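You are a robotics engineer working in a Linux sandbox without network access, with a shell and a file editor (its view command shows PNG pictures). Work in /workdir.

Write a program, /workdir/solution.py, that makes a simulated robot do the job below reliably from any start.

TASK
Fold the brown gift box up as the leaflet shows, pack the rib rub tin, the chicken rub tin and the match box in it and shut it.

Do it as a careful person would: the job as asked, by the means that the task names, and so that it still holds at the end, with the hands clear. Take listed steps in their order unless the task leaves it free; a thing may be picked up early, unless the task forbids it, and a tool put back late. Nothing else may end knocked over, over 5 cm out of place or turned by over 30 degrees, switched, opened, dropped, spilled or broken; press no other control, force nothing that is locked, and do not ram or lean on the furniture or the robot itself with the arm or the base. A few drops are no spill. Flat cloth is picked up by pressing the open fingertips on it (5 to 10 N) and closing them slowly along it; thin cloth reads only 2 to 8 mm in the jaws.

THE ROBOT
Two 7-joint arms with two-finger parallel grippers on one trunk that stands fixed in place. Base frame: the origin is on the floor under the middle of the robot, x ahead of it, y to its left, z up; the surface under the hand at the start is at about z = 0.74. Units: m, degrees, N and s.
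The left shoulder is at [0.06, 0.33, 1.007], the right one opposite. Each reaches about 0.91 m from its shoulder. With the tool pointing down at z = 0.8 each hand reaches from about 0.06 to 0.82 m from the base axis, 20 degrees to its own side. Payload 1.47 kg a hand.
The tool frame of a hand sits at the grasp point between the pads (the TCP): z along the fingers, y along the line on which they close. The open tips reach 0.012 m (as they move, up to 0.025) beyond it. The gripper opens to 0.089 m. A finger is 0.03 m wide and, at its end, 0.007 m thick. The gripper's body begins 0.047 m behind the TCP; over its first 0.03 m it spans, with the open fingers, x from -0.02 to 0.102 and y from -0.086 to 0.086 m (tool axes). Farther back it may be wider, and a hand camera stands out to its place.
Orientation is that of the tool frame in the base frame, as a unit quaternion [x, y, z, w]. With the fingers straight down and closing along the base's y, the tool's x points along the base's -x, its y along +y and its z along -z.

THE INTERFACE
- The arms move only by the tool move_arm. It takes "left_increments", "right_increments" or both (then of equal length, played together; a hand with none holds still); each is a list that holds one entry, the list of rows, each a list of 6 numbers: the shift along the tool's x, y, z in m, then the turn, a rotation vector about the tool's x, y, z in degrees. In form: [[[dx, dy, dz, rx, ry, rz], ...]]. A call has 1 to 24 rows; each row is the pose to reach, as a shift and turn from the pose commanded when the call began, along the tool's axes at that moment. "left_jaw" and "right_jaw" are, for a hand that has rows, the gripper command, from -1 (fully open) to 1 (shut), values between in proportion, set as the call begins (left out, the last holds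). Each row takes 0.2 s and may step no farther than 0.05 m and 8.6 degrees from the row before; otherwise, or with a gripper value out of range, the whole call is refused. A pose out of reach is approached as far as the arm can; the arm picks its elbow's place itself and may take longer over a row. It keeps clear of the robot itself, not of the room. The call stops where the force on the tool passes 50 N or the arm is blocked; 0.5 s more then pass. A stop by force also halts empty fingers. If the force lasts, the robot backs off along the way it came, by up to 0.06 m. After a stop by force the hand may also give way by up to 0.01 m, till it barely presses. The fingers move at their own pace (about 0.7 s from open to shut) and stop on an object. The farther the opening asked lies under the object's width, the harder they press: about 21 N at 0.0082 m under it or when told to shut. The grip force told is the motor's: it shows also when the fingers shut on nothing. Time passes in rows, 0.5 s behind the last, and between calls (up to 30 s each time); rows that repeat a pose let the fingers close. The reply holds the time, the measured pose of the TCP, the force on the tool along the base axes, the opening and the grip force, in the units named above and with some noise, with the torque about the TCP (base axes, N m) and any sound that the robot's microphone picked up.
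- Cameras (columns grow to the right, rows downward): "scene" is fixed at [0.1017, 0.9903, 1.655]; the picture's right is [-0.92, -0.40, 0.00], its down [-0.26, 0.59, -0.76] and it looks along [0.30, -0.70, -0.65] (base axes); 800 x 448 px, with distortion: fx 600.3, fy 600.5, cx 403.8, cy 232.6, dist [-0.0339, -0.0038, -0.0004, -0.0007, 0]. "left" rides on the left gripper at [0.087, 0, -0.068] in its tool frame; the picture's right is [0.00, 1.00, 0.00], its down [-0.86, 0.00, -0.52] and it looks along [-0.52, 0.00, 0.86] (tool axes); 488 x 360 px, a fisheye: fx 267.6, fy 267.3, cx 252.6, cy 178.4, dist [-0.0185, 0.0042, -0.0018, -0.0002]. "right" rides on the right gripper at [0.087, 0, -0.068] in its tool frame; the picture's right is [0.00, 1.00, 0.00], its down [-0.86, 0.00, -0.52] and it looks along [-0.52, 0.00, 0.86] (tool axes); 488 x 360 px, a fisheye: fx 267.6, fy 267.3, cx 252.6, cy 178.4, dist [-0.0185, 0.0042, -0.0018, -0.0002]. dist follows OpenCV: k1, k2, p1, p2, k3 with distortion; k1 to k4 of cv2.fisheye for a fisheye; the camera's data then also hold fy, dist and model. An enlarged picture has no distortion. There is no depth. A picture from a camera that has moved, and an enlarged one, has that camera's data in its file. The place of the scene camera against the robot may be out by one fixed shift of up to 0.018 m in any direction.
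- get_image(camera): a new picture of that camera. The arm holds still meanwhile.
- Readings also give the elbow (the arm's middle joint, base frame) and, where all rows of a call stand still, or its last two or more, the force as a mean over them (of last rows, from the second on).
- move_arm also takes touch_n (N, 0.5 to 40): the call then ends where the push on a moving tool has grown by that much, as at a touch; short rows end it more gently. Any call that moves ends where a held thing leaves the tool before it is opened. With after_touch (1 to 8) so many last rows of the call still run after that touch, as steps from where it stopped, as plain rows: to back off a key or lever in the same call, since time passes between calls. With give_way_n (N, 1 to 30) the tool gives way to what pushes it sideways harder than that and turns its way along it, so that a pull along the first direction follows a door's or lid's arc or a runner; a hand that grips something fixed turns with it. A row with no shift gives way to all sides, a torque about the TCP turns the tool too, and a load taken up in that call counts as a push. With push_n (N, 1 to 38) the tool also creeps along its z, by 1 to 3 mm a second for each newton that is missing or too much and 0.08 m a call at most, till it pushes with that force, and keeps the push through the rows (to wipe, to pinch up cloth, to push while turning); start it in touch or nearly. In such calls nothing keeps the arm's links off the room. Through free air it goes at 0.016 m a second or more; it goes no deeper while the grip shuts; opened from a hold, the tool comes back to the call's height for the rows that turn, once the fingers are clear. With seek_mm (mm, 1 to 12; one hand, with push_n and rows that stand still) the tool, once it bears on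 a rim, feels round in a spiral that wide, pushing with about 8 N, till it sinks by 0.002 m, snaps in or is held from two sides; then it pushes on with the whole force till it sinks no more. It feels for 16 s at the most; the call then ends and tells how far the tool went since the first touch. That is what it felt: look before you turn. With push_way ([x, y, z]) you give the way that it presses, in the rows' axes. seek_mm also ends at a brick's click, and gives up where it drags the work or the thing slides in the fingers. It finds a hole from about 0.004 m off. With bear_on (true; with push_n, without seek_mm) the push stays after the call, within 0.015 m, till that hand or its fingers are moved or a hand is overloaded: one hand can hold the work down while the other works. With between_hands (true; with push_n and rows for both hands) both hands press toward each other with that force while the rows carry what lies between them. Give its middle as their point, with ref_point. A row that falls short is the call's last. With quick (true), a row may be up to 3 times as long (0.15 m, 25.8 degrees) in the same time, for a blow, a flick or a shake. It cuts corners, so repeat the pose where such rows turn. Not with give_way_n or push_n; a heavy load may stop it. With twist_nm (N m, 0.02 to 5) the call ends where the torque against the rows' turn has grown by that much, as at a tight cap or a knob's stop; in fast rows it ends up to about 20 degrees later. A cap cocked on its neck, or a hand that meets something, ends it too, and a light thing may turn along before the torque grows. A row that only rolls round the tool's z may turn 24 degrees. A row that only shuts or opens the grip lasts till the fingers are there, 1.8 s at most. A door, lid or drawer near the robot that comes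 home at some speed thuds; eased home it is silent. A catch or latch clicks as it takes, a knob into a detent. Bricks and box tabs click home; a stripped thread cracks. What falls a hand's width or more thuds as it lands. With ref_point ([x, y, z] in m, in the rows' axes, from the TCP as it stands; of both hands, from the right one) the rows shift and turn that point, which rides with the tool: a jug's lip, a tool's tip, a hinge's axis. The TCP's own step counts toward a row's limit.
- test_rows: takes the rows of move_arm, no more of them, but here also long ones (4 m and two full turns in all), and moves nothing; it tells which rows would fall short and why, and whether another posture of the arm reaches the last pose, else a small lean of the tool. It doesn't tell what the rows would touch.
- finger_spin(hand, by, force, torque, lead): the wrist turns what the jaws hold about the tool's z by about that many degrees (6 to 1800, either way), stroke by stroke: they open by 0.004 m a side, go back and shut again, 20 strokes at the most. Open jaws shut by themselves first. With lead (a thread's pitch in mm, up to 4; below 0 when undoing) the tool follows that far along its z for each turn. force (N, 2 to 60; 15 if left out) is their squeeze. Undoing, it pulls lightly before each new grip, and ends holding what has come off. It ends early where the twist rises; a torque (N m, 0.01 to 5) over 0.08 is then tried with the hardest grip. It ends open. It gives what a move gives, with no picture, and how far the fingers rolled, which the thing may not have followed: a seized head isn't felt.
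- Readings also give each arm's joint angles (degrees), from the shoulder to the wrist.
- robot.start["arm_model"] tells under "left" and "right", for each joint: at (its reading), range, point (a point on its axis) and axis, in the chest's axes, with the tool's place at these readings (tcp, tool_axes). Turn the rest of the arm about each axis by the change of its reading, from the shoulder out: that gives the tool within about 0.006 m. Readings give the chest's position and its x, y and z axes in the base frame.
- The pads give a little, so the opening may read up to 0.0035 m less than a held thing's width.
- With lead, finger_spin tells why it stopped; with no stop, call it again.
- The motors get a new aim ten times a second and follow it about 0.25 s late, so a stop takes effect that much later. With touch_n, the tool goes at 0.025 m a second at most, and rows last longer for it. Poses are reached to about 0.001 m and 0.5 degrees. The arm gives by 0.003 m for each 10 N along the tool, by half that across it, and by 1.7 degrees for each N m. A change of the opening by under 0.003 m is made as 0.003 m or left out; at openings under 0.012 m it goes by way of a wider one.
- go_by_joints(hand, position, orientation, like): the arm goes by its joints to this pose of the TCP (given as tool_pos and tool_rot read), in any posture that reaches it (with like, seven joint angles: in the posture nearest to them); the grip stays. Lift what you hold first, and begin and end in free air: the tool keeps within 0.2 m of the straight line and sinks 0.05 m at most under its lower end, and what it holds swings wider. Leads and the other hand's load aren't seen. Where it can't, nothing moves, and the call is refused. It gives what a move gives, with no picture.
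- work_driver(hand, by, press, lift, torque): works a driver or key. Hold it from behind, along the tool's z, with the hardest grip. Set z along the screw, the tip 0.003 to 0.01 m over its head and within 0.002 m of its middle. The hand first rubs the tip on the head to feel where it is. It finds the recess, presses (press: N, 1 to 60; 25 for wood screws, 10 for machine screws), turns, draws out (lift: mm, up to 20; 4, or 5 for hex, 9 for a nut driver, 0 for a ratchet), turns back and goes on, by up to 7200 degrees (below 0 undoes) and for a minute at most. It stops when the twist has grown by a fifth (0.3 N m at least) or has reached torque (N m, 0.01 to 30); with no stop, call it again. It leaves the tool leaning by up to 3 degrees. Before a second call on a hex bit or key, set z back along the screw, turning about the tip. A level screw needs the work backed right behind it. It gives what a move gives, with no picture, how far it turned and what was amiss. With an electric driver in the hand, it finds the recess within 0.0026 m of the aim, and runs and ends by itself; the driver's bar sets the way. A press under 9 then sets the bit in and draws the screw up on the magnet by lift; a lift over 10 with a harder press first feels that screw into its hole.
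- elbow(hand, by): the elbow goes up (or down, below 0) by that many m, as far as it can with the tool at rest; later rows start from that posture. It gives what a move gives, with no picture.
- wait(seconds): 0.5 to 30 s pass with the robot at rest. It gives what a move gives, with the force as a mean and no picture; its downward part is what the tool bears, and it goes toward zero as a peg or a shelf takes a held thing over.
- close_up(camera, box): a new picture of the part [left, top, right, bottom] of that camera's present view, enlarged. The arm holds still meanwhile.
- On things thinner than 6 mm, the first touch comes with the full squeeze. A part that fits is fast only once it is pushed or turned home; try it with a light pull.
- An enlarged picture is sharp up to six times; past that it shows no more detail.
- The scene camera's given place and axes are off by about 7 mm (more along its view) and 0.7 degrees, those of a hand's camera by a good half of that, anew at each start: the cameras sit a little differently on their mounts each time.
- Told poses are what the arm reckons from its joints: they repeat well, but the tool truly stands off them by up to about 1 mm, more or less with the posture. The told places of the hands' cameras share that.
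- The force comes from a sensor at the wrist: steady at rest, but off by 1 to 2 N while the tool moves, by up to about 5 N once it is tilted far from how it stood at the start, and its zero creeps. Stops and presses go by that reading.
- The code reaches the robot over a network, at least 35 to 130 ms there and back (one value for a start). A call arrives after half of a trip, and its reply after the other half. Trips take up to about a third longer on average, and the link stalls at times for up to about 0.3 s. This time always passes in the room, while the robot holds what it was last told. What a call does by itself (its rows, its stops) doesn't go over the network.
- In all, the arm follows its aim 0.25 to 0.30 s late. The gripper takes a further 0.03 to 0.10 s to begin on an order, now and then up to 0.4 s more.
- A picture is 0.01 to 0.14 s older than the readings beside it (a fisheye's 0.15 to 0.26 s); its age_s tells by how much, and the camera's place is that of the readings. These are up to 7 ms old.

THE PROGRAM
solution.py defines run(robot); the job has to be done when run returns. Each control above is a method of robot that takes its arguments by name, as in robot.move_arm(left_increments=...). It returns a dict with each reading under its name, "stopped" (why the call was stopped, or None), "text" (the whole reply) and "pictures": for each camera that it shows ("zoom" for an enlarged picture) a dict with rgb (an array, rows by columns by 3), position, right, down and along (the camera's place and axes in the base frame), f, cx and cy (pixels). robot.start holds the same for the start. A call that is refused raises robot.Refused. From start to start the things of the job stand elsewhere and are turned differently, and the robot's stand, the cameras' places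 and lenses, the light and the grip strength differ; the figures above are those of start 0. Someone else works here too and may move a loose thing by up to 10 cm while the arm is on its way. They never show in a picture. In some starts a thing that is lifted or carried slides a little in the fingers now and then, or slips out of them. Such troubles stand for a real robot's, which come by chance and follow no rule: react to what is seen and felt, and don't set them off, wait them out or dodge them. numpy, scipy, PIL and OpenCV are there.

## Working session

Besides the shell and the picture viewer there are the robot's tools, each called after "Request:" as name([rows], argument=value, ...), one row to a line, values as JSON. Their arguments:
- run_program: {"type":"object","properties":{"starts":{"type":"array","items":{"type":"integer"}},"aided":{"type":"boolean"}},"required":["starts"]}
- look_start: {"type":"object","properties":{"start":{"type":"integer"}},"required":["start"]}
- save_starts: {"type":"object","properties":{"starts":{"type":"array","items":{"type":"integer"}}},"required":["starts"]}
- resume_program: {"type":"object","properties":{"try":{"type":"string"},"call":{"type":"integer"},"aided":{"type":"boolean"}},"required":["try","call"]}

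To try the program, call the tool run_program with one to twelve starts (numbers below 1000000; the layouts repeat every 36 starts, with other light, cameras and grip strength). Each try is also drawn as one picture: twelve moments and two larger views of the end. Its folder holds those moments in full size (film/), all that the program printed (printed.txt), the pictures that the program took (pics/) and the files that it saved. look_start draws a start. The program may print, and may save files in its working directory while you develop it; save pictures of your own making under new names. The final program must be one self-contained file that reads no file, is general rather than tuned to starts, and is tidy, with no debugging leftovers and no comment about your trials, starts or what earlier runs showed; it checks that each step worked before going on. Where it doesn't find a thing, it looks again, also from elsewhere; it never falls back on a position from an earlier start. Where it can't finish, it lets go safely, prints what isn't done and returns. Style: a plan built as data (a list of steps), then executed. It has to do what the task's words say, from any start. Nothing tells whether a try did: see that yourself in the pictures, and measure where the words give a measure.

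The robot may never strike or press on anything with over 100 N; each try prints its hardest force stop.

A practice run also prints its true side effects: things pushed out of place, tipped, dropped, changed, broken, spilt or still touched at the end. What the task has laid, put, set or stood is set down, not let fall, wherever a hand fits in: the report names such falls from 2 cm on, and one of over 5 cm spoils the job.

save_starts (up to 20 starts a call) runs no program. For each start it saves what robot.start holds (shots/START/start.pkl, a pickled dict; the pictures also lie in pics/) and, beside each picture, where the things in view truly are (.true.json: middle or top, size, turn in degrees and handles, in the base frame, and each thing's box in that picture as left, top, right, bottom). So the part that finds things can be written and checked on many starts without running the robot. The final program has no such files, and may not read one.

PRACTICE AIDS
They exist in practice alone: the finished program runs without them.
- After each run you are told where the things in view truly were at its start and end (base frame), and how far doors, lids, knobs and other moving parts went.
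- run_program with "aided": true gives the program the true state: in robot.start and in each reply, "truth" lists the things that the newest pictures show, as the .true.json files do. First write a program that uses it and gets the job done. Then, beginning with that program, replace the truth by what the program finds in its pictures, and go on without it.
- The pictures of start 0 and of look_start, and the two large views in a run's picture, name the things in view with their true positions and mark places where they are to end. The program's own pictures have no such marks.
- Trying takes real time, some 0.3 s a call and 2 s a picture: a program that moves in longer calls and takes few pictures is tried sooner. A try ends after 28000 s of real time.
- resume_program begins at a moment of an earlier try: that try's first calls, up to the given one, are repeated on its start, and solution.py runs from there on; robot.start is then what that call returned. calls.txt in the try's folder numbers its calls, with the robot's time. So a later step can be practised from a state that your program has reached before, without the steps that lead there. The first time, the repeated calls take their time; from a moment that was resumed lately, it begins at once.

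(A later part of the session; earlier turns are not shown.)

Request:
run_program(starts=[108,109,110,111,112,113,114,115,116,117,119,131], aided=true)

```text
start 108: the program ran to its end; ended at 589 s after 328 calls; force stops 0; side effects: none; picture: runs/051_start108/film.png
truly, at the start (base frame, m): brown gift box middle [0.483, -0.002, 0.741], turned -140.0 degrees; rib rub tin middle [0.418, -0.337, 0.748], turned 33.0 degrees; brown gift box inside top [0.486, -0.005, 0.743], turned -140.0 degrees; chicken rub tin middle [0.598, -0.381, 0.748], turned 115.0 degrees; match box middle [0.425, 0.39, 0.748], turned -25.0 degrees; brown gift box right lid wing middle [0.518, -0.239, 0.741], turned to 0.0 degrees (shut 90.0, open 0.0); brown gift box right back ear middle [0.444, -0.166, 0.741], turned to 0.0 degrees (shut 90.0, open 0.0); brown gift box right wall top middle [0.341, -0.12, 0.741], turned to 0.0 degrees (shut 90.0, open 0.0); brown gift box right inner wall middle [0.311, -0.145, 0.741], turned to 0.0 degrees (shut 90.0, open 0.0); brown gift box right outer wall middle [0.372, -0.094, 0.741], turned to 0.0 degrees (shut 90.0, open 0.0); brown gift box lid middle [0.614, -0.159, 0.741], turned to 0.0 degrees (shut 90.0, open 0.0); brown gift box back wall middle [0.549, -0.081, 0.741], turned to -0.0 degrees (shut 90.0, open 0.0); brown gift box front wall middle [0.417, 0.077, 0.741], turned to 0.0 degrees (shut 90.0, open 0.0); brown gift box tuck flap middle [0.676, -0.234, 0.741], turned to -0.0 degrees (shut 90.0, open 0.0); brown gift box left front ear middle [0.522, 0.163, 0.741], turned to -0.0 degrees (shut 90.0, open 0.0); brown gift box right front ear middle [0.314, -0.01, 0.741], turned to -0.0 degrees (shut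 90.0, open 0.0)
truly, at the end (base frame, m): brown gift box left wall top middle [0.487, 0.107, 0.815], turned to 86.9 degrees (shut 90.0, open 0.0); brown gift box right wall top middle [0.497, -0.103, 0.815], turned to 87.3 degrees (shut 90.0, open 0.0); brown gift box left lid wing middle [0.488, 0.099, 0.786], turned to 89.2 degrees (shut 90.0, open 0.0); brown gift box left outer wall middle [0.487, 0.11, 0.778], turned to 89.6 degrees (shut 90.0, open 0.0); brown gift box right lid wing middle [0.497, -0.096, 0.786], turned to 89.2 degrees (shut 90.0, open 0.0); brown gift box right outer wall middle [0.497, -0.107, 0.778], turned to 89.6 degrees (shut 90.0, open 0.0); brown gift box left inner wall middle [0.487, 0.103, 0.779], turned to 92.6 degrees (shut 90.0, open 0.0); brown gift box right inner wall middle [0.497, -0.1, 0.779], turned to 92.1 degrees (shut 90.0, open 0.0); brown gift box lid middle [0.492, 0.002, 0.813], turned to 90.2 degrees (shut 90.0, open 0.0); brown gift box front wall middle [0.425, -0.001, 0.778], turned to 89.3 degrees (shut 90.0, open 0.0)
truly, parts that move: brown gift box right lid wing turns from 90 (shut) to 0 (open) degrees: 0 at the start, 0 to 167.2 on the way, 89.2 at the end; brown gift box right back ear turns from 90 (shut) to 0 (open) degrees: 0 at the start, -0.9 to 172 on the way, 89.6 at the end; brown gift box right wall top turns from 90 (shut) to 0 (open) degrees: 0 at the start, 0 to 99.7 on the way, 87.3 at the end; brown gift box right inner wall turns from 90 (shut) to 0 (open) degrees: 0 at the start, 0 to 109.6 on the way, 92.1 at the end; brown gift box right outer wall turns from 90 (shut) to 0 (open) degrees: 0 at the start, -0.1 to 90.3 on the way, 89.6 at the end; brown gift box lid turns from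 90 (shut) to 0 (open) degrees: 0 at the start, -7 to 90.2 on the way, 90.2 at the end; brown gift box back wall turns from 90 (shut) to 0 (open) degrees: -0 at the start, -0 to 91.1 on the way, 91 at the end; brown gift box front wall turns from 90 (shut) to 0 (open) degrees: 0 at the start, 0 to 91.1 on the way, 89.3 at the end
end 588.7

start 109: the program ran to its end; ended at 604 s after 355 calls; force stops 0; side effects: none; picture: runs/051_start109/film.png
truly, at the start (base frame, m): brown gift box middle [0.435, 0.002, 0.741], turned -80.0 degrees; rib rub tin middle [0.33, -0.274, 0.748], turned -91.0 degrees; brown gift box inside top [0.439, 0.003, 0.743], turned -80.0 degrees; chicken rub tin middle [0.622, -0.393, 0.748], turned 39.0 degrees; match box middle [0.426, 0.383, 0.748], turned -29.0 degrees; brown gift box right inner wall middle [0.473, -0.219, 0.741], turned to 0.0 degrees (shut 90.0, open 0.0); brown gift box right wall top middle [0.466, -0.18, 0.741], turned to 0.0 degrees (shut 90.0, open 0.0); brown gift box left wall top middle [0.404, 0.184, 0.741], turned to 0.0 degrees (shut 90.0, open 0.0); brown gift box left outer wall middle [0.411, 0.145, 0.741], turned to 0.0 degrees (shut 90.0, open 0.0); brown gift box left inner wall middle [0.397, 0.223, 0.741], turned to 0.0 degrees (shut 90.0, open 0.0); brown gift box right outer wall middle [0.459, -0.141, 0.741], turned to -0.0 degrees (shut 90.0, open 0.0); brown gift box left back ear middle [0.513, 0.152, 0.741], turned to 0.0 degrees (shut 90.0, open 0.0); brown gift box left front ear middle [0.312, 0.118, 0.741], turned to -0.0 degrees (shut 90.0, open 0.0); brown gift box right front ear middle [0.357, -0.148, 0.741], turned to -0.0 degrees (shut 90.0, open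 0.0); brown gift box right back ear middle [0.558, -0.114, 0.741], turned to 0.0 degrees (shut 90.0, open 0.0); brown gift box left lid wing middle [0.616, 0.159, 0.741], turned to 0.0 degrees (shut 90.0, open 0.0)
truly, at the end (base frame, m): brown gift box right wall top middle [0.492, -0.108, 0.815], turned to 87.6 degrees (shut 90.0, open 0.0); brown gift box left wall top middle [0.494, 0.102, 0.815], turned to 87.4 degrees (shut 90.0, open 0.0); brown gift box right lid wing middle [0.492, -0.1, 0.786], turned to 89.2 degrees (shut 90.0, open 0.0); brown gift box right outer wall middle [0.492, -0.111, 0.778], turned to 89.6 degrees (shut 90.0, open 0.0); brown gift box left lid wing middle [0.494, 0.095, 0.786], turned to 89.2 degrees (shut 90.0, open 0.0); brown gift box right inner wall middle [0.492, -0.104, 0.779], turned to 91.8 degrees (shut 90.0, open 0.0); brown gift box left outer wall middle [0.494, 0.106, 0.778], turned to 89.6 degrees (shut 90.0, open 0.0); brown gift box lid middle [0.493, -0.003, 0.814], turned to 89.7 degrees (shut 90.0, open 0.0); brown gift box tuck flap middle [0.429, -0.002, 0.78], turned to 90.0 degrees (shut 90.0, open 0.0); brown gift box front wall middle [0.426, -0.002, 0.778], turned to 89.3 degrees (shut 90.0, open 0.0)
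truly, parts that move: brown gift box right inner wall turns from 90 (shut) to 0 (open) degrees: 0 at the start, 0 to 109.3 on the way, 91.8 at the end; brown gift box right wall top turns from 90 (shut) to 0 (open) degrees: 0 at the start, 0 to 99.5 on the way, 87.6 at the end; brown gift box left wall top turns from 90 (shut) to 0 (open) degrees: 0 at the start, 0 to 99.4 on the way, 87.4 at the end; brown gift box left outer wall turns from 90 (shut) to 0 (open) degrees: 0 at the start, 0 to 90.3 on the way, 89.6 at the end; brown gift box left inner wall turns from 90 (shut) to 0 (open) degrees: 0 at the start, 0 to 109.3 on the way, 92 at the end; brown gift box right outer wall turns from 90 (shut) to 0 (open) degrees: -0 at the start, -0 to 90.3 on the way, 89.6 at the end; brown gift box left back ear turns from 90 (shut) to 0 (open) degrees: 0 at the start, -4.6 to 163 on the way, 89.6 at the end; brown gift box left front ear turns from 90 (shut) to 0 (open) degrees: -0 at the start, -1 to 172 on the way, 89.6 at the end
Could not pack the chicken rub tin: the right hand lost its hold.
Could not pack the chicken rub tin: the right hand lost its hold.
Could not pack the chicken rub tin: the right hand lost its hold.
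end 603.5

start 110: the program ran to its end; ended at 627 s after 374 calls; force stops 0; side effects: none; picture: runs/051_start110/film.png
truly, at the start (base frame, m): brown gift box middle [0.535, -0.001, 0.741], turned -152.0 degrees; rib rub tin middle [0.447, -0.421, 0.748], turned 140.0 degrees; brown gift box inside top [0.537, -0.004, 0.743], turned -152.0 degrees; chicken rub tin middle [0.661, -0.411, 0.748], turned 159.0 degrees; match box middle [0.428, 0.262, 0.748], turned 93.0 degrees; brown gift box front wall middle [0.488, 0.09, 0.741], turned to 0.0 degrees (shut 90.0, open 0.0); brown gift box right back ear middle [0.463, -0.153, 0.741], turned to 0.0 degrees (shut 90.0, open 0.0); brown gift box right front ear middle [0.369, 0.027, 0.741], turned to -0.0 degrees (shut 90.0, open 0.0); brown gift box right lid wing middle [0.521, -0.24, 0.741], turned to 0.0 degrees (shut 90.0, open 0.0); brown gift box right inner wall middle [0.337, -0.105, 0.741], turned to 0.0 degrees (shut 90.0, open 0.0); brown gift box left front ear middle [0.608, 0.152, 0.741], turned to -0.0 degrees (shut 90.0, open 0.0); brown gift box right wall top middle [0.372, -0.087, 0.741], turned to 0.0 degrees (shut 90.0, open 0.0); brown gift box right outer wall middle [0.407, -0.068, 0.741], turned to 0.0 degrees (shut 90.0, open 0.0); brown gift box left outer wall middle [0.664, 0.067, 0.741], turned to 0.0 degrees (shut 90.0, open 0.0); brown gift box back wall middle [0.583, -0.092, 0.741], turned to -0.0 degrees (shut 90.0, open 0.0); brown gift box lid middle [0.631, -0.181, 0.741], turned to 0.0 degrees (shut 90.0, open 0.0)
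truly, at the end (base frame, m): brown gift box right wall top middle [0.496, -0.107, 0.815], turned to 87.7 degrees (shut 90.0, open 0.0); brown gift box left wall top middle [0.494, 0.104, 0.815], turned to 86.6 degrees (shut 90.0, open 0.0); brown gift box right lid wing middle [0.496, -0.099, 0.786], turned to 89.2 degrees (shut 90.0, open 0.0); brown gift box left lid wing middle [0.494, 0.096, 0.786], turned to 89.2 degrees (shut 90.0, open 0.0); brown gift box right outer wall middle [0.496, -0.11, 0.778], turned to 89.6 degrees (shut 90.0, open 0.0); brown gift box left outer wall middle [0.494, 0.107, 0.778], turned to 89.6 degrees (shut 90.0, open 0.0); brown gift box right inner wall middle [0.496, -0.103, 0.779], turned to 91.7 degrees (shut 90.0, open 0.0); brown gift box left inner wall middle [0.494, 0.1, 0.779], turned to 92.8 degrees (shut 90.0, open 0.0); brown gift box lid middle [0.495, -0.001, 0.813], turned to 90.0 degrees (shut 90.0, open 0.0); brown gift box front wall middle [0.428, -0.002, 0.778], turned to 89.3 degrees (shut 90.0, open 0.0); brown gift box back wall middle [0.561, -0.001, 0.778], turned to 91.0 degrees (shut 90.0, open 0.0)
truly, parts that move: brown gift box front wall turns from 90 (shut) to 0 (open) degrees: 0 at the start, 0 to 90.8 on the way, 89.3 at the end; brown gift box right back ear turns from 90 (shut) to 0 (open) degrees: 0 at the start, -1 to 171.1 on the way, 89.6 at the end; brown gift box right front ear turns from 90 (shut) to 0 (open) degrees: -0 at the start, -1 to 172 on the way, 89.6 at the end; brown gift box right lid wing turns from 90 (shut) to 0 (open) degrees: 0 at the start, 0 to 166.2 on the way, 89.2 at the end; brown gift box right inner wall turns from 90 (shut) to 0 (open) degrees: 0 at the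 start, 0 to 108.7 on the way, 91.7 at the end; brown gift box left front ear turns from 90 (shut) to 0 (open) degrees: -0 at the start, -1 to 172 on the way, 89.6 at the end; brown gift box right wall top turns from 90 (shut) to 0 (open) degrees: 0 at the start, 0 to 99.5 on the way, 87.7 at the end; brown gift box right outer wall turns from 90 (shut) to 0 (open) degrees: 0 at the start, 0 to 90.3 on the way, 89.6 at the end
Could not bring the blank to the table's edge: a finger came down on the match box.
Could not pack the chicken rub tin: the right hand lost its hold.
end 627.2

start 111: the program ran to its end; ended at 499 s after 297 calls; force stops 0; side effects: none; picture: runs/051_start111/film.png
truly, at the start (base frame, m): brown gift box middle [0.422, -0.059, 0.741], turned -87.0 degrees; rib rub tin middle [0.383, -0.409, 0.748], turned -69.0 degrees; brown gift box inside top [0.426, -0.059, 0.743], turned -87.0 degrees; chicken rub tin middle [0.543, -0.551, 0.748], turned 22.0 degrees; match box middle [0.577, 0.212, 0.748], turned -114.0 degrees; brown gift box left outer wall middle [0.415, 0.086, 0.741], turned to 0.0 degrees (shut 90.0, open 0.0); brown gift box left front ear middle [0.314, 0.071, 0.741], turned to -0.0 degrees (shut 90.0, open 0.0); brown gift box right inner wall middle [0.434, -0.283, 0.741], turned to 0.0 degrees (shut 90.0, open 0.0); brown gift box left wall top middle [0.413, 0.126, 0.741], turned to 0.0 degrees (shut 90.0, open 0.0); brown gift box right wall top middle [0.432, -0.243, 0.741], turned to 0.0 degrees (shut 90.0, open 0.0); brown gift box left inner wall middle [0.411, 0.165, 0.741], turned to 0.0 degrees (shut 90.0, open 0.0); brown gift box front wall middle [0.32, -0.064, 0.741], turned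 to 0.0 degrees (shut 90.0, open 0.0); brown gift box left back ear middle [0.517, 0.081, 0.741], turned to 0.0 degrees (shut 90.0, open 0.0); brown gift box right outer wall middle [0.43, -0.204, 0.741], turned to -0.0 degrees (shut 90.0, open 0.0); brown gift box back wall middle [0.525, -0.053, 0.741], turned to -0.0 degrees (shut 90.0, open 0.0); brown gift box right front ear middle [0.328, -0.199, 0.741], turned to -0.0 degrees (shut 90.0, open 0.0)
truly, at the end (base frame, m): brown gift box right wall top middle [0.482, -0.108, 0.815], turned to 86.7 degrees (shut 90.0, open 0.0); brown gift box left wall top middle [0.486, 0.102, 0.815], turned to 87.6 degrees (shut 90.0, open 0.0); brown gift box right lid wing middle [0.482, -0.101, 0.786], turned to 89.2 degrees (shut 90.0, open 0.0); brown gift box right outer wall middle [0.482, -0.112, 0.778], turned to 89.6 degrees (shut 90.0, open 0.0); brown gift box left lid wing middle [0.486, 0.094, 0.786], turned to 89.2 degrees (shut 90.0, open 0.0); brown gift box left outer wall middle [0.486, 0.105, 0.778], turned to 89.6 degrees (shut 90.0, open 0.0); brown gift box lid middle [0.484, -0.003, 0.813], turned to 90.1 degrees (shut 90.0, open 0.0); brown gift box front wall middle [0.417, -0.002, 0.778], turned to 89.3 degrees (shut 90.0, open 0.0); brown gift box back wall middle [0.55, -0.005, 0.778], turned to 91.0 degrees (shut 90.0, open 0.0)
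truly, parts that move: brown gift box left outer wall turns from 90 (shut) to 0 (open) degrees: 0 at the start, -0.1 to 90.3 on the way, 89.6 at the end; brown gift box left front ear turns from 90 (shut) to 0 (open) degrees: -0 at the start, -1 to 172 on the way, 89.6 at the end; brown gift box right inner wall turns from 90 (shut) to 0 (open) degrees: 0 at the start, 0 to 109.1 on the way, 92.7 at the end; brown gift box left wall top turns from 90 (shut) to 0 (open) degrees: 0 at the start, 0 to 99.1 on the way, 87.6 at the end; brown gift box right wall top turns from 90 (shut) to 0 (open) degrees: 0 at the start, 0 to 99.5 on the way, 86.7 at the end; brown gift box left inner wall turns from 90 (shut) to 0 (open) degrees: 0 at the start, 0 to 109.4 on the way, 91.9 at the end; brown gift box front wall turns from 90 (shut) to 0 (open) degrees: 0 at the start, 0 to 91.2 on the way, 89.3 at the end; brown gift box left back ear turns from 90 (shut) to 0 (open) degrees: 0 at the start, -3.4 to 162.1 on the way, 89.6 at the end
end 499.2

start 112: the program ran to its end; ended at 569 s after 340 calls; force stops 0; side effects: none; picture: runs/051_start112/film.png
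truly, at the start (base frame, m): brown gift box middle [0.516, 0.046, 0.741], turned -55.0 degrees; rib rub tin middle [0.584, -0.22, 0.748], turned -42.0 degrees; brown gift box inside top [0.52, 0.049, 0.743], turned -55.0 degrees; chicken rub tin middle [0.396, -0.325, 0.748], turned 138.0 degrees; match box middle [0.628, 0.412, 0.748], turned -75.0 degrees; brown gift box right front ear middle [0.512, -0.123, 0.741], turned to -0.0 degrees (shut 90.0, open 0.0); brown gift box front wall middle [0.433, -0.013, 0.741], turned to 0.0 degrees (shut 90.0, open 0.0); brown gift box left inner wall middle [0.387, 0.229, 0.741], turned to 0.0 degrees (shut 90.0, open 0.0); brown gift box left wall top middle [0.409, 0.197, 0.741], turned to 0.0 degrees (shut 90.0, open 0.0); brown gift box left outer wall middle [0.432, 0.165, 0.741], turned to 0.0 degrees (shut 90.0, open 0.0); brown gift box right outer wall middle [0.6, -0.072, 0.741], turned to -0.0 degrees (shut 90.0, open 0.0); brown gift box right wall top middle [0.623, -0.104, 0.741], turned to 0.0 degrees (shut 90.0, open 0.0); brown gift box left back ear middle [0.521, 0.215, 0.741], turned to 0.0 degrees (shut 90.0, open 0.0); brown gift box left front ear middle [0.355, 0.098, 0.741], turned to -0.0 degrees (shut 90.0, open 0.0); brown gift box right inner wall middle [0.646, -0.136, 0.741], turned to 0.0 degrees (shut 90.0, open 0.0); brown gift box left lid wing middle [0.612, 0.267, 0.741], turned to 0.0 degrees (shut 90.0, open 0.0)
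truly, at the end (base frame, m): brown gift box right wall top middle [0.502, -0.111, 0.815], turned to 86.9 degrees (shut 90.0, open 0.0); brown gift box left wall top middle [0.494, 0.099, 0.815], turned to 87.5 degrees (shut 90.0, open 0.0); brown gift box right lid wing middle [0.502, -0.103, 0.785], turned to 89.2 degrees (shut 90.0, open 0.0); brown gift box right outer wall middle [0.503, -0.114, 0.778], turned to 89.6 degrees (shut 90.0, open 0.0); brown gift box left lid wing middle [0.495, 0.092, 0.785], turned to 89.2 degrees (shut 90.0, open 0.0); brown gift box right inner wall middle [0.502, -0.107, 0.779], turned to 92.5 degrees (shut 90.0, open 0.0); brown gift box left outer wall middle [0.494, 0.103, 0.778], turned to 89.6 degrees (shut 90.0, open 0.0); brown gift box left inner wall middle [0.494, 0.096, 0.779], turned to 91.9 degrees (shut 90.0, open 0.0); brown gift box lid middle [0.499, -0.006, 0.813], turned to 90.3 degrees (shut 90.0, open 0.0); brown gift box tuck flap middle [0.434, -0.008, 0.778], turned to 89.4 degrees (shut 90.0, open 0.0); brown gift box front wall middle [0.431, -0.008, 0.778], turned to 89.3 degrees (shut 90.0, open 0.0); brown gift box back wall middle [0.564, -0.003, 0.778], turned to 91.0 degrees (shut 90.0, open 0.0)
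truly, parts that move: brown gift box right front ear turns from 90 (shut) to 0 (open) degrees: -0 at the start, -0.9 to 172 on the way, 89.6 at the end; brown gift box front wall turns from 90 (shut) to 0 (open) degrees: 0 at the start, 0 to 91 on the way, 89.3 at the end; brown gift box left inner wall turns from 90 (shut) to 0 (open) degrees: 0 at the start, 0 to 109.3 on the way, 91.9 at the end; brown gift box left wall top turns from 90 (shut) to 0 (open) degrees: 0 at the start, 0 to 98.9 on the way, 87.5 at the end; brown gift box left outer wall turns from 90 (shut) to 0 (open) degrees: 0 at the start, 0 to 90.3 on the way, 89.6 at the end; brown gift box right outer wall turns from 90 (shut) to 0 (open) degrees: -0 at the start, -0 to 90.3 on the way, 89.6 at the end; brown gift box right wall top turns from 90 (shut) to 0 (open) degrees: 0 at the start, 0 to 99.6 on the way, 86.9 at the end; brown gift box left back ear turns from 90 (shut) to 0 (open) degrees: 0 at the start, -5.3 to 165.4 on the way, 89.6 at the end
end 568.6

start 113: the program ran to its end; ended at 571 s after 328 calls; force stops 0; side effects: none; picture: runs/051_start113/film.png
truly, at the start (base frame, m): brown gift box middle [0.528, 0.037, 0.741], turned -82.0 degrees; rib rub tin middle [0.526, -0.37, 0.748], turned -146.0 degrees; brown gift box inside top [0.532, 0.038, 0.743], turned -82.0 degrees; chicken rub tin middle [0.729, -0.28, 0.748], turned 25.0 degrees; match box middle [0.596, 0.402, 0.748], turned 142.0 degrees; brown gift box left wall top middle [0.502, 0.22, 0.741], turned to 0.0 degrees (shut 90.0, open 0.0); brown gift box left outer wall middle [0.508, 0.181, 0.741], turned to 0.0 degrees (shut 90.0, open 0.0); brown gift box left inner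 wall middle [0.497, 0.259, 0.741], turned to 0.0 degrees (shut 90.0, open 0.0); brown gift box left front ear middle [0.409, 0.157, 0.741], turned to -0.0 degrees (shut 90.0, open 0.0); brown gift box left back ear middle [0.61, 0.185, 0.741], turned to 0.0 degrees (shut 90.0, open 0.0); brown gift box front wall middle [0.426, 0.023, 0.741], turned to 0.0 degrees (shut 90.0, open 0.0); brown gift box right front ear middle [0.446, -0.111, 0.741], turned to -0.0 degrees (shut 90.0, open 0.0); brown gift box back wall middle [0.63, 0.052, 0.741], turned to -0.0 degrees (shut 90.0, open 0.0); brown gift box right wall top middle [0.554, -0.146, 0.741], turned to 0.0 degrees (shut 90.0, open 0.0); brown gift box right inner wall middle [0.56, -0.185, 0.741], turned to 0.0 degrees (shut 90.0, open 0.0); brown gift box right outer wall middle [0.549, -0.106, 0.741], turned to 0.0 degrees (shut 90.0, open 0.0)
truly, at the end (base frame, m): brown gift box left wall top middle [0.491, 0.105, 0.815], turned to 86.4 degrees (shut 90.0, open 0.0); brown gift box right wall top middle [0.495, -0.105, 0.815], turned to 87.4 degrees (shut 90.0, open 0.0); brown gift box left lid wing middle [0.491, 0.098, 0.786], turned to 89.2 degrees (shut 90.0, open 0.0); brown gift box right lid wing middle [0.495, -0.097, 0.786], turned to 89.2 degrees (shut 90.0, open 0.0); brown gift box left outer wall middle [0.491, 0.109, 0.778], turned to 89.6 degrees (shut 90.0, open 0.0); brown gift box right outer wall middle [0.495, -0.108, 0.778], turned to 89.6 degrees (shut 90.0, open 0.0); brown gift box left inner wall middle [0.491, 0.102, 0.779], turned to 93.1 degrees (shut 90.0, open 0.0); brown gift box right inner wall middle [0.495, -0.101, 0.779], turned to 92.0 degrees (shut 90.0, open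 0.0); brown gift box lid middle [0.493, 0.0, 0.813], turned to 90.0 degrees (shut 90.0, open 0.0); brown gift box front wall middle [0.426, -0.001, 0.778], turned to 89.3 degrees (shut 90.0, open 0.0); brown gift box back wall middle [0.559, 0.001, 0.778], turned to 91.0 degrees (shut 90.0, open 0.0)
truly, parts that move: brown gift box left wall top turns from 90 (shut) to 0 (open) degrees: 0 at the start, 0 to 99.3 on the way, 86.4 at the end; brown gift box left outer wall turns from 90 (shut) to 0 (open) degrees: 0 at the start, 0 to 90.3 on the way, 89.6 at the end; brown gift box left inner wall turns from 90 (shut) to 0 (open) degrees: 0 at the start, 0 to 109.2 on the way, 93.1 at the end; brown gift box left front ear turns from 90 (shut) to 0 (open) degrees: -0 at the start, -1 to 172 on the way, 89.6 at the end; brown gift box left back ear turns from 90 (shut) to 0 (open) degrees: 0 at the start, -5.7 to 166.5 on the way, 89.6 at the end; brown gift box front wall turns from 90 (shut) to 0 (open) degrees: 0 at the start, 0 to 91.1 on the way, 89.3 at the end; brown gift box right front ear turns from 90 (shut) to 0 (open) degrees: -0 at the start, -1 to 172 on the way, 89.6 at the end; brown gift box back wall turns from 90 (shut) to 0 (open) degrees: -0 at the start, -0 to 91.1 on the way, 91 at the end
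Could not bring the blank to the table's edge: the right hand did not get hold of the rib rub tin.
end 570.5

start 114: the program ran to its end; ended at 579 s after 338 calls; force stops 0; side effects: none; picture: runs/051_start114/film.png
truly, at the start (base frame, m): brown gift box middle [0.557, 0.025, 0.741], turned -157.0 degrees; rib rub tin middle [0.383, -0.391, 0.748], turned 154.0 degrees; brown gift box inside top [0.559, 0.021, 0.743], turned -157.0 degrees; chicken rub tin middle [0.544, -0.382, 0.748], turned -116.0 degrees; match box middle [0.522, 0.406, 0.748], turned -168.0 degrees; brown gift box right back ear middle [0.472, -0.121, 0.741], turned to 0.0 degrees (shut 90.0, open 0.0); brown gift box right lid wing middle [0.522, -0.212, 0.741], turned to 0.0 degrees (shut 90.0, open 0.0); brown gift box front wall middle [0.518, 0.12, 0.741], turned to 0.0 degrees (shut 90.0, open 0.0); brown gift box right front ear middle [0.394, 0.067, 0.741], turned to -0.0 degrees (shut 90.0, open 0.0); brown gift box right inner wall middle [0.351, -0.062, 0.741], turned to 0.0 degrees (shut 90.0, open 0.0); brown gift box right wall top middle [0.387, -0.046, 0.741], turned to 0.0 degrees (shut 90.0, open 0.0); brown gift box right outer wall middle [0.424, -0.031, 0.741], turned to 0.0 degrees (shut 90.0, open 0.0); brown gift box back wall middle [0.597, -0.07, 0.741], turned to -0.0 degrees (shut 90.0, open 0.0); brown gift box lid middle [0.636, -0.164, 0.741], turned to 0.0 degrees (shut 90.0, open 0.0); brown gift box left front ear middle [0.643, 0.171, 0.741], turned to -0.0 degrees (shut 90.0, open 0.0); brown gift box tuck flap middle [0.674, -0.254, 0.741], turned to -0.0 degrees (shut 90.0, open 0.0)
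truly, at the end (base frame, m): brown gift box right wall top middle [0.489, -0.107, 0.815], turned to 86.5 degrees (shut 90.0, open 0.0); brown gift box left wall top middle [0.49, 0.103, 0.815], turned to 85.9 degrees (shut 90.0, open 0.0); brown gift box right lid wing middle [0.489, -0.099, 0.785], turned to 89.2 degrees (shut 90.0, open 0.0); brown gift box left lid wing middle [0.49, 0.095, 0.786], turned to 89.2 degrees (shut 90.0, open 0.0); brown gift box right outer wall middle [0.489, -0.111, 0.778], turned to 89.6 degrees (shut 90.0, open 0.0); brown gift box left outer wall middle [0.49, 0.107, 0.778], turned to 89.6 degrees (shut 90.0, open 0.0); brown gift box right inner wall middle [0.489, -0.103, 0.779], turned to 93.0 degrees (shut 90.0, open 0.0); brown gift box left inner wall middle [0.49, 0.099, 0.779], turned to 93.5 degrees (shut 90.0, open 0.0); brown gift box lid middle [0.49, -0.002, 0.813], turned to 90.2 degrees (shut 90.0, open 0.0); brown gift box tuck flap middle [0.426, -0.002, 0.779], turned to 89.4 degrees (shut 90.0, open 0.0); brown gift box front wall middle [0.423, -0.002, 0.778], turned to 89.3 degrees (shut 90.0, open 0.0); brown gift box back wall middle [0.555, -0.002, 0.778], turned to 91.0 degrees (shut 90.0, open 0.0)
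truly, parts that move: brown gift box right back ear turns from 90 (shut) to 0 (open) degrees: 0 at the start, -1.1 to 170.4 on the way, 89.6 at the end; brown gift box right lid wing turns from 90 (shut) to 0 (open) degrees: 0 at the start, 0 to 169.7 on the way, 89.2 at the end; brown gift box front wall turns from 90 (shut) to 0 (open) degrees: 0 at the start, 0 to 91.1 on the way, 89.3 at the end; brown gift box right front ear turns from 90 (shut) to 0 (open) degrees: -0 at the start, -1 to 172 on the way, 89.6 at the end; brown gift box right inner wall turns from 90 (shut) to 0 (open) degrees: 0 at the start, 0 to 108.5 on the way, 93 at the end; brown gift box right wall top turns from 90 (shut) to 0 (open) degrees: 0 at the start, 0 to 99.6 on the way, 86.5 at the end; brown gift box right outer wall turns from 90 (shut) to 0 (open) degrees: 0 at the start, -1.2 to 90.3 on the way, 89.6 at the end; brown gift box back wall turns from 90 (shut) to 0 (open) degrees: -0 at the start, -0 to 91.1 on the way, 91 at the end
Could not raise the front wall: the robot refused a move (it found no way there; nothing moved).
end 578.4

start 115: the program ran to its end; ended at 596 s after 345 calls; force stops 0; side effects: none; picture: runs/051_start115/film.png
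truly, at the start (base frame, m): brown gift box middle [0.386, 0.017, 0.741], turned -85.0 degrees; rib rub tin middle [0.502, -0.292, 0.748], turned -178.0 degrees; brown gift box inside top [0.39, 0.017, 0.743], turned -85.0 degrees; chicken rub tin middle [0.624, -0.354, 0.748], turned 164.0 degrees; match box middle [0.471, 0.382, 0.748], turned 41.0 degrees; brown gift box left back ear middle [0.475, 0.16, 0.741], turned to 0.0 degrees (shut 90.0, open 0.0); brown gift box right inner wall middle [0.406, -0.206, 0.741], turned to 0.0 degrees (shut 90.0, open 0.0); brown gift box left outer wall middle [0.373, 0.161, 0.741], turned to 0.0 degrees (shut 90.0, open 0.0); brown gift box right wall top middle [0.403, -0.167, 0.741], turned to 0.0 degrees (shut 90.0, open 0.0); brown gift box left wall top middle [0.37, 0.201, 0.741], turned to 0.0 degrees (shut 90.0, open 0.0); brown gift box back wall middle [0.489, 0.026, 0.741], turned to -0.0 degrees (shut 90.0, open 0.0); brown gift box left inner wall middle [0.366, 0.24, 0.741], turned to 0.0 degrees (shut 90.0, open 0.0); brown gift box left lid wing middle [0.579, 0.159, 0.741], turned to 0.0 degrees (shut 90.0, open 0.0); brown gift box right outer wall middle [0.399, -0.128, 0.741], turned to -0.0 degrees (shut 90.0, open 0.0); brown gift box left front ear middle [0.273, 0.142, 0.741], turned to -0.0 degrees (shut 90.0, open 0.0); brown gift box lid middle [0.59, 0.035, 0.741], turned to -0.0 degrees (shut 90.0, open 0.0)
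truly, at the end (base frame, m): brown gift box right wall top middle [0.502, -0.107, 0.815], turned to 88.1 degrees (shut 90.0, open 0.0); brown gift box left wall top middle [0.495, 0.103, 0.815], turned to 87.4 degrees (shut 90.0, open 0.0); brown gift box right lid wing middle [0.502, -0.099, 0.785], turned to 89.2 degrees (shut 90.0, open 0.0); brown gift box left lid wing middle [0.495, 0.095, 0.785], turned to 89.2 degrees (shut 90.0, open 0.0); brown gift box right outer wall middle [0.503, -0.11, 0.778], turned to 89.6 degrees (shut 90.0, open 0.0); brown gift box left outer wall middle [0.495, 0.107, 0.778], turned to 89.6 degrees (shut 90.0, open 0.0); brown gift box right inner wall middle [0.502, -0.103, 0.779], turned to 91.3 degrees (shut 90.0, open 0.0); brown gift box left inner wall middle [0.495, 0.099, 0.779], turned to 92.0 degrees (shut 90.0, open 0.0); brown gift box lid middle [0.499, -0.002, 0.813], turned to 90.4 degrees (shut 90.0, open 0.0); brown gift box tuck flap middle [0.435, -0.004, 0.778], turned to 89.3 degrees (shut 90.0, open 0.0); brown gift box front wall middle [0.432, -0.004, 0.778], turned to 89.3 degrees (shut 90.0, open 0.0); brown gift box back wall middle [0.564, 0.0, 0.778], turned to 91.0 degrees (shut 90.0, open 0.0)
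truly, parts that move: brown gift box left back ear turns from 90 (shut) to 0 (open) degrees: 0 at the start, -4.6 to 163.3 on the way, 89.6 at the end; brown gift box right inner wall turns from 90 (shut) to 0 (open) degrees: 0 at the start, 0 to 109.2 on the way, 91.3 at the end; brown gift box left outer wall turns from 90 (shut) to 0 (open) degrees: 0 at the start, 0 to 90.3 on the way, 89.6 at the end; brown gift box right wall top turns from 90 (shut) to 0 (open) degrees: 0 at the start, 0 to 99.7 on the way, 88.1 at the end; brown gift box left wall top turns from 90 (shut) to 0 (open) degrees: 0 at the start, 0 to 99.5 on the way, 87.4 at the end; brown gift box back wall turns from 90 (shut) to 0 (open) degrees: -0 at the start, -0 to 91.1 on the way, 91 at the end; brown gift box left inner wall turns from 90 (shut) to 0 (open) degrees: 0 at the start, 0 to 109.2 on the way, 92 at the end; brown gift box left lid wing turns from 90 (shut) to 0 (open) degrees: 0 at the start, -0.8 to 165.7 on the way, 89.2 at the end
Could not bring the blank to the table's edge: the right hand lost its hold.
Could not pack the rib rub tin: the right hand lost its hold.
end 595.1

start 116: the program ran to its end; ended at 600 s after 339 calls; force stops 0; side effects: none; picture: runs/051_start116/film.png
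truly, at the start (base frame, m): brown gift box middle [0.473, -0.114, 0.741], turned -65.0 degrees; rib rub tin middle [0.348, -0.394, 0.748], turned -31.0 degrees; brown gift box inside top [0.477, -0.112, 0.743], turned -65.0 degrees; chicken rub tin middle [0.691, -0.348, 0.748], turned 67.0 degrees; match box middle [0.53, 0.337, 0.748], turned -137.0 degrees; brown gift box left inner wall middle [0.377, 0.089, 0.741], turned to 0.0 degrees (shut 90.0, open 0.0); brown gift box left wall top middle [0.394, 0.053, 0.741], turned to 0.0 degrees (shut 90.0, open 0.0); brown gift box left outer wall middle [0.411, 0.017, 0.741], turned to 0.0 degrees (shut 90.0, open 0.0); brown gift box right front ear middle [0.44, -0.279, 0.741], turned to -0.0 degrees (shut 90.0, open 0.0); brown gift box left back ear middle [0.507, 0.052, 0.741], turned to 0.0 degrees (shut 90.0, open 0.0); brown gift box left front ear middle [0.324, -0.036, 0.741], turned to -0.0 degrees (shut 90.0, open 0.0); brown gift box front wall middle [0.381, -0.158, 0.741], turned to 0.0 degrees (shut 90.0, open 0.0); brown gift box right outer wall middle [0.536, -0.245, 0.741], turned to -0.0 degrees (shut 90.0, open 0.0); brown gift box right wall top middle [0.553, -0.281, 0.741], turned to 0.0 degrees (shut 90.0, open 0.0); brown gift box right inner wall middle [0.57, -0.316, 0.741], turned to 0.0 degrees (shut 90.0, open 0.0); brown gift box left lid wing middle [0.605, 0.087, 0.741], turned to 0.0 degrees (shut 90.0, open 0.0)
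truly, at the end (base frame, m): brown gift box right wall top middle [0.496, -0.108, 0.815], turned to 88.8 degrees (shut 90.0, open 0.0); brown gift box left wall top middle [0.489, 0.102, 0.815], turned to 85.4 degrees (shut 90.0, open 0.0); brown gift box right lid wing middle [0.496, -0.101, 0.786], turned to 89.2 degrees (shut 90.0, open 0.0); brown gift box right outer wall middle [0.497, -0.112, 0.778], turned to 89.6 degrees (shut 90.0, open 0.0); brown gift box left lid wing middle [0.489, 0.094, 0.786], turned to 89.2 degrees (shut 90.0, open 0.0); brown gift box right inner wall middle [0.496, -0.105, 0.779], turned to 90.6 degrees (shut 90.0, open 0.0); brown gift box left outer wall middle [0.489, 0.105, 0.778], turned to 89.6 degrees (shut 90.0, open 0.0); brown gift box lid middle [0.493, -0.003, 0.813], turned to 90.1 degrees (shut 90.0, open 0.0); brown gift box tuck flap middle [0.429, -0.006, 0.779], turned to 89.6 degrees (shut 90.0, open 0.0); brown gift box front wall middle [0.426, -0.006, 0.778], turned to 89.3 degrees (shut 90.0, open 0.0); brown gift box back wall middle [0.559, -0.001, 0.778], turned to 91.0 degrees (shut 90.0, open 0.0)
truly, parts that move: brown gift box left inner wall turns from 90 (shut) to 0 (open) degrees: 0 at the start, 0 to 109.3 on the way, 94 at the end; brown gift box left wall top turns from 90 (shut) to 0 (open) degrees: 0 at the start, 0 to 99.4 on the way, 85.4 at the end; brown gift box left outer wall turns from 90 (shut) to 0 (open) degrees: 0 at the start, 0 to 90.3 on the way, 89.6 at the end; brown gift box right front ear turns from 90 (shut) to 0 (open) degrees: -0 at the start, -1 to 172 on the way, 89.6 at the end; brown gift box left back ear turns from 90 (shut) to 0 (open) degrees: 0 at the start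, -4.4 to 162.9 on the way, 89.6 at the end; brown gift box left front ear turns from 90 (shut) to 0 (open) degrees: -0 at the start, -1 to 172 on the way, 89.6 at the end; brown gift box front wall turns from 90 (shut) to 0 (open) degrees: 0 at the start, 0 to 91.1 on the way, 89.3 at the end; brown gift box right outer wall turns from 90 (shut) to 0 (open) degrees: -0 at the start, -0 to 90.3 on the way, 89.6 at the end
Could not pack the chicken rub tin: a finger came down on the chicken rub tin.
end 599.6

start 117: the program ran to its end; ended at 561 s after 329 calls; force stops 1, the hardest at 50 N; side effects: none; picture: runs/051_start117/film.png
truly, at the start (base frame, m): brown gift box middle [0.38, -0.03, 0.741], turned -84.0 degrees; rib rub tin middle [0.429, -0.397, 0.748], turned -113.0 degrees; brown gift box inside top [0.383, -0.03, 0.743], turned -84.0 degrees; chicken rub tin middle [0.624, -0.298, 0.748], turned 91.0 degrees; match box middle [0.488, 0.281, 0.748], turned 157.0 degrees; brown gift box left back ear middle [0.467, 0.114, 0.741], turned to 0.0 degrees (shut 90.0, open 0.0); brown gift box left outer wall middle [0.365, 0.114, 0.741], turned to 0.0 degrees (shut 90.0, open 0.0); brown gift box left wall top middle [0.361, 0.154, 0.741], turned to 0.0 degrees (shut 90.0, open 0.0); brown gift box back wall middle [0.482, -0.02, 0.741], turned to -0.0 degrees (shut 90.0, open 0.0); brown gift box left lid wing middle [0.571, 0.114, 0.741], turned to 0.0 degrees (shut 90.0, open 0.0); brown gift box left inner wall middle [0.358, 0.193, 0.741], turned to 0.0 degrees (shut 90.0, open 0.0); brown gift box lid middle [0.583, -0.01, 0.741], turned to -0.0 degrees (shut 90.0, open 0.0); brown gift box left front ear middle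 [0.265, 0.094, 0.741], turned to -0.0 degrees (shut 90.0, open 0.0); brown gift box right inner wall middle [0.401, -0.253, 0.741], turned to 0.0 degrees (shut 90.0, open 0.0); brown gift box right wall top middle [0.398, -0.214, 0.741], turned to 0.0 degrees (shut 90.0, open 0.0); brown gift box front wall middle [0.277, -0.04, 0.741], turned to 0.0 degrees (shut 90.0, open 0.0)
truly, at the end (base frame, m): brown gift box right wall top middle [0.488, -0.107, 0.815], turned to 86.8 degrees (shut 90.0, open 0.0); brown gift box left wall top middle [0.491, 0.103, 0.815], turned to 87.2 degrees (shut 90.0, open 0.0); brown gift box right lid wing middle [0.488, -0.1, 0.786], turned to 89.2 degrees (shut 90.0, open 0.0); brown gift box left lid wing middle [0.491, 0.095, 0.786], turned to 89.2 degrees (shut 90.0, open 0.0); brown gift box right outer wall middle [0.488, -0.111, 0.778], turned to 89.6 degrees (shut 90.0, open 0.0); brown gift box left outer wall middle [0.491, 0.106, 0.778], turned to 89.6 degrees (shut 90.0, open 0.0); brown gift box right inner wall middle [0.488, -0.104, 0.779], turned to 92.7 degrees (shut 90.0, open 0.0); brown gift box left inner wall middle [0.491, 0.099, 0.779], turned to 92.2 degrees (shut 90.0, open 0.0); brown gift box lid middle [0.49, -0.002, 0.813], turned to 90.1 degrees (shut 90.0, open 0.0); brown gift box tuck flap middle [0.426, -0.001, 0.779], turned to 89.6 degrees (shut 90.0, open 0.0); brown gift box front wall middle [0.423, -0.001, 0.778], turned to 89.3 degrees (shut 90.0, open 0.0); brown gift box back wall middle [0.555, -0.003, 0.778], turned to 91.0 degrees (shut 90.0, open 0.0)
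truly, parts that move: brown gift box left back ear turns from 90 (shut) to 0 (open) degrees: 0 at the start, -5.9 to 165.1 on the way, 89.6 at the end; brown gift box left outer wall turns from 90 (shut) to 0 (open) degrees: 0 at the start, 0 to 90.3 on the way, 89.6 at the end; brown gift box left wall top turns from 90 (shut) to 0 (open) degrees: 0 at the start, -0.1 to 99.4 on the way, 87.2 at the end; brown gift box back wall turns from 90 (shut) to 0 (open) degrees: -0 at the start, -0 to 91.1 on the way, 91 at the end; brown gift box left lid wing turns from 90 (shut) to 0 (open) degrees: 0 at the start, 0 to 163.5 on the way, 89.2 at the end; brown gift box left inner wall turns from 90 (shut) to 0 (open) degrees: 0 at the start, 0 to 109.3 on the way, 92.2 at the end; brown gift box lid turns from 90 (shut) to 0 (open) degrees: -0 at the start, -6.7 to 90.1 on the way, 90.1 at the end; brown gift box left front ear turns from 90 (shut) to 0 (open) degrees: -0 at the start, -0.9 to 172 on the way, 89.6 at the end
Could not raise the front wall: the arm was stopped in row 1 (left hand): the force on the tool passed its limit at 50 N (the readings are from after the stop); the commanded pose is now the measured one.
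end 560.4

start 119: the program ran to its end; ended at 532 s after 321 calls; force stops 0; side effects: none; picture: runs/051_start119/film.png
truly, at the start (base frame, m): brown gift box middle [0.418, 0.133, 0.741], turned -92.0 degrees; rib rub tin middle [0.473, -0.32, 0.748], turned 98.0 degrees; brown gift box inside top [0.422, 0.133, 0.743], turned -92.0 degrees; chicken rub tin middle [0.534, -0.201, 0.748], turned -108.0 degrees; match box middle [0.537, 0.452, 0.748], turned -146.0 degrees; brown gift box left back ear middle [0.523, 0.265, 0.741], turned to 0.0 degrees (shut 90.0, open 0.0); brown gift box left lid wing middle [0.626, 0.252, 0.741], turned to 0.0 degrees (shut 90.0, open 0.0); brown gift box left wall top middle [0.423, 0.318, 0.741], turned to 0.0 degrees (shut 90.0, open 0.0); brown gift box left inner wall middle [0.424, 0.357, 0.741], turned to 0.0 degrees (shut 90.0, open 0.0); brown gift box left outer wall middle [0.422, 0.278, 0.741], turned to 0.0 degrees (shut 90.0, open 0.0); brown gift box right inner wall middle [0.411, -0.091, 0.741], turned to 0.0 degrees (shut 90.0, open 0.0); brown gift box right wall top middle [0.412, -0.052, 0.741], turned to 0.0 degrees (shut 90.0, open 0.0); brown gift box lid middle [0.622, 0.127, 0.741], turned to -0.0 degrees (shut 90.0, open 0.0); brown gift box back wall middle [0.521, 0.13, 0.741], turned to -0.0 degrees (shut 90.0, open 0.0); brown gift box right outer wall middle [0.414, -0.012, 0.741], turned to -0.0 degrees (shut 90.0, open 0.0); brown gift box right back ear middle [0.515, -0.005, 0.741], turned to 0.0 degrees (shut 90.0, open 0.0)
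truly, at the end (base frame, m): brown gift box right wall top middle [0.494, -0.106, 0.815], turned to 87.2 degrees (shut 90.0, open 0.0); brown gift box left wall top middle [0.494, 0.104, 0.815], turned to 87.6 degrees (shut 90.0, open 0.0); brown gift box left lid wing middle [0.494, 0.096, 0.785], turned to 89.2 degrees (shut 90.0, open 0.0); brown gift box right lid wing middle [0.494, -0.098, 0.785], turned to 89.2 degrees (shut 90.0, open 0.0); brown gift box left outer wall middle [0.494, 0.107, 0.778], turned to 89.6 degrees (shut 90.0, open 0.0); brown gift box right outer wall middle [0.494, -0.11, 0.778], turned to 89.6 degrees (shut 90.0, open 0.0); brown gift box right inner wall middle [0.494, -0.102, 0.779], turned to 92.2 degrees (shut 90.0, open 0.0); brown gift box lid middle [0.494, -0.001, 0.813], turned to 90.4 degrees (shut 90.0, open 0.0); brown gift box front wall middle [0.427, -0.001, 0.778], turned to 89.3 degrees (shut 90.0, open 0.0)
truly, parts that move: brown gift box left back ear turns from 90 (shut) to 0 (open) degrees: 0 at the start, -4.7 to 166.7 on the way, 89.6 at the end; brown gift box left lid wing turns from 90 (shut) to 0 (open) degrees: 0 at the start, -0.9 to 168.3 on the way, 89.2 at the end; brown gift box left wall top turns from 90 (shut) to 0 (open) degrees: 0 at the start, 0 to 99.2 on the way, 87.6 at the end; brown gift box left inner wall turns from 90 (shut) to 0 (open) degrees: 0 at the start, 0 to 109.2 on the way, 91.8 at the end; brown gift box left outer wall turns from 90 (shut) to 0 (open) degrees: 0 at the start, -0.3 to 90.3 on the way, 89.6 at the end; brown gift box right inner wall turns from 90 (shut) to 0 (open) degrees: 0 at the start, 0 to 109.2 on the way, 92.2 at the end; brown gift box right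 wall top turns from 90 (shut) to 0 (open) degrees: 0 at the start, 0 to 99.6 on the way, 87.2 at the end; brown gift box lid turns from 90 (shut) to 0 (open) degrees: -0 at the start, -5.6 to 90.4 on the way, 90.4 at the end
Could not bring the blank to the table's edge: the right hand did not get hold of the chicken rub tin.
end 532.0

start 131: the program ran to its end; ended at 779 s after 439 calls; force stops 1, the hardest at 50 N; side effects: none; picture: runs/051_start131/film.png
truly, at the start (base frame, m): brown gift box middle [0.551, 0.004, 0.741], turned 137.0 degrees; rib rub tin middle [0.335, -0.396, 0.748], turned 179.0 degrees; brown gift box inside top [0.548, 0.001, 0.743], turned 137.0 degrees; chicken rub tin middle [0.619, -0.294, 0.748], turned -10.0 degrees; match box middle [0.414, 0.338, 0.748], turned -72.0 degrees; brown gift box left lid wing middle [0.501, -0.231, 0.741], turned to 0.0 degrees (shut 90.0, open 0.0); brown gift box right wall top middle [0.416, 0.131, 0.741], turned to 0.0 degrees (shut 90.0, open 0.0); brown gift box right outer wall middle [0.445, 0.103, 0.741], turned to 0.0 degrees (shut 90.0, open 0.0); brown gift box left back ear middle [0.58, -0.163, 0.741], turned to 0.0 degrees (shut 90.0, open 0.0); brown gift box right inner wall middle [0.388, 0.157, 0.741], turned to 0.0 degrees (shut 90.0, open 0.0); brown gift box right front ear middle [0.522, 0.171, 0.741], turned to -0.0 degrees (shut 90.0, open 0.0); brown gift box right back ear middle [0.383, 0.022, 0.741], turned to 0.0 degrees (shut 90.0, open 0.0); brown gift box lid middle [0.411, -0.145, 0.741], turned to 0.0 degrees (shut 90.0, open 0.0); brown gift box tuck flap middle [0.344, -0.216, 0.741], turned to -0.0 degrees (shut 90.0, open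 0.0); brown gift box left wall top middle [0.686, -0.123, 0.741], turned to 0.0 degrees (shut 90.0, open 0.0); brown gift box front wall middle [0.621, 0.079, 0.741], turned to 0.0 degrees (shut 90.0, open 0.0)
truly, at the end (base frame, m): brown gift box right wall top middle [0.486, -0.107, 0.815], turned to 86.0 degrees (shut 90.0, open 0.0); brown gift box left wall top middle [0.487, 0.104, 0.815], turned to 86.8 degrees (shut 90.0, open 0.0); brown gift box right lid wing middle [0.486, -0.099, 0.786], turned to 89.2 degrees (shut 90.0, open 0.0); brown gift box left lid wing middle [0.487, 0.096, 0.786], turned to 89.2 degrees (shut 90.0, open 0.0); brown gift box right outer wall middle [0.486, -0.11, 0.778], turned to 89.6 degrees (shut 90.0, open 0.0); brown gift box left outer wall middle [0.487, 0.107, 0.778], turned to 89.6 degrees (shut 90.0, open 0.0); brown gift box right inner wall middle [0.486, -0.103, 0.779], turned to 93.4 degrees (shut 90.0, open 0.0); brown gift box left inner wall middle [0.487, 0.1, 0.779], turned to 92.6 degrees (shut 90.0, open 0.0); brown gift box lid middle [0.487, -0.002, 0.814], turned to 89.9 degrees (shut 90.0, open 0.0); brown gift box tuck flap middle [0.423, -0.001, 0.779], turned to 89.8 degrees (shut 90.0, open 0.0); brown gift box front wall middle [0.42, -0.001, 0.778], turned to 89.3 degrees (shut 90.0, open 0.0); brown gift box back wall middle [0.553, -0.002, 0.778], turned to 91.0 degrees (shut 90.0, open 0.0)
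truly, parts that move: brown gift box left lid wing turns from 90 (shut) to 0 (open) degrees: 0 at the start, -0.4 to 163.4 on the way, 89.2 at the end; brown gift box right wall top turns from 90 (shut) to 0 (open) degrees: 0 at the start, 0 to 98.4 on the way, 86 at the end; brown gift box right outer wall turns from 90 (shut) to 0 (open) degrees: 0 at the start, 0 to 90.3 on the way, 89.6 at the end; brown gift box left back ear turns from 90 (shut) to 0 (open) degrees: 0 at the start, -6.3 to 165.8 on the way, 89.6 at the end; brown gift box right inner wall turns from 90 (shut) to 0 (open) degrees: 0 at the start, 0 to 108.8 on the way, 93.4 at the end; brown gift box right front ear turns from 90 (shut) to 0 (open) degrees: -0 at the start, -0.9 to 172 on the way, 89.6 at the end; brown gift box right back ear turns from 90 (shut) to 0 (open) degrees: 0 at the start, -1 to 170.1 on the way, 89.6 at the end; brown gift box lid turns from 90 (shut) to 0 (open) degrees: 0 at the start, -7 to 89.9 on the way, 89.9 at the end
Could not raise the front wall: the arm was stopped in row 1 (left hand): the force on the tool passed its limit at 50 N (the readings are from after the stop); the commanded pose is now the measured one.
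Could not pack the match box: the left hand lost its hold.
end 778.8
```

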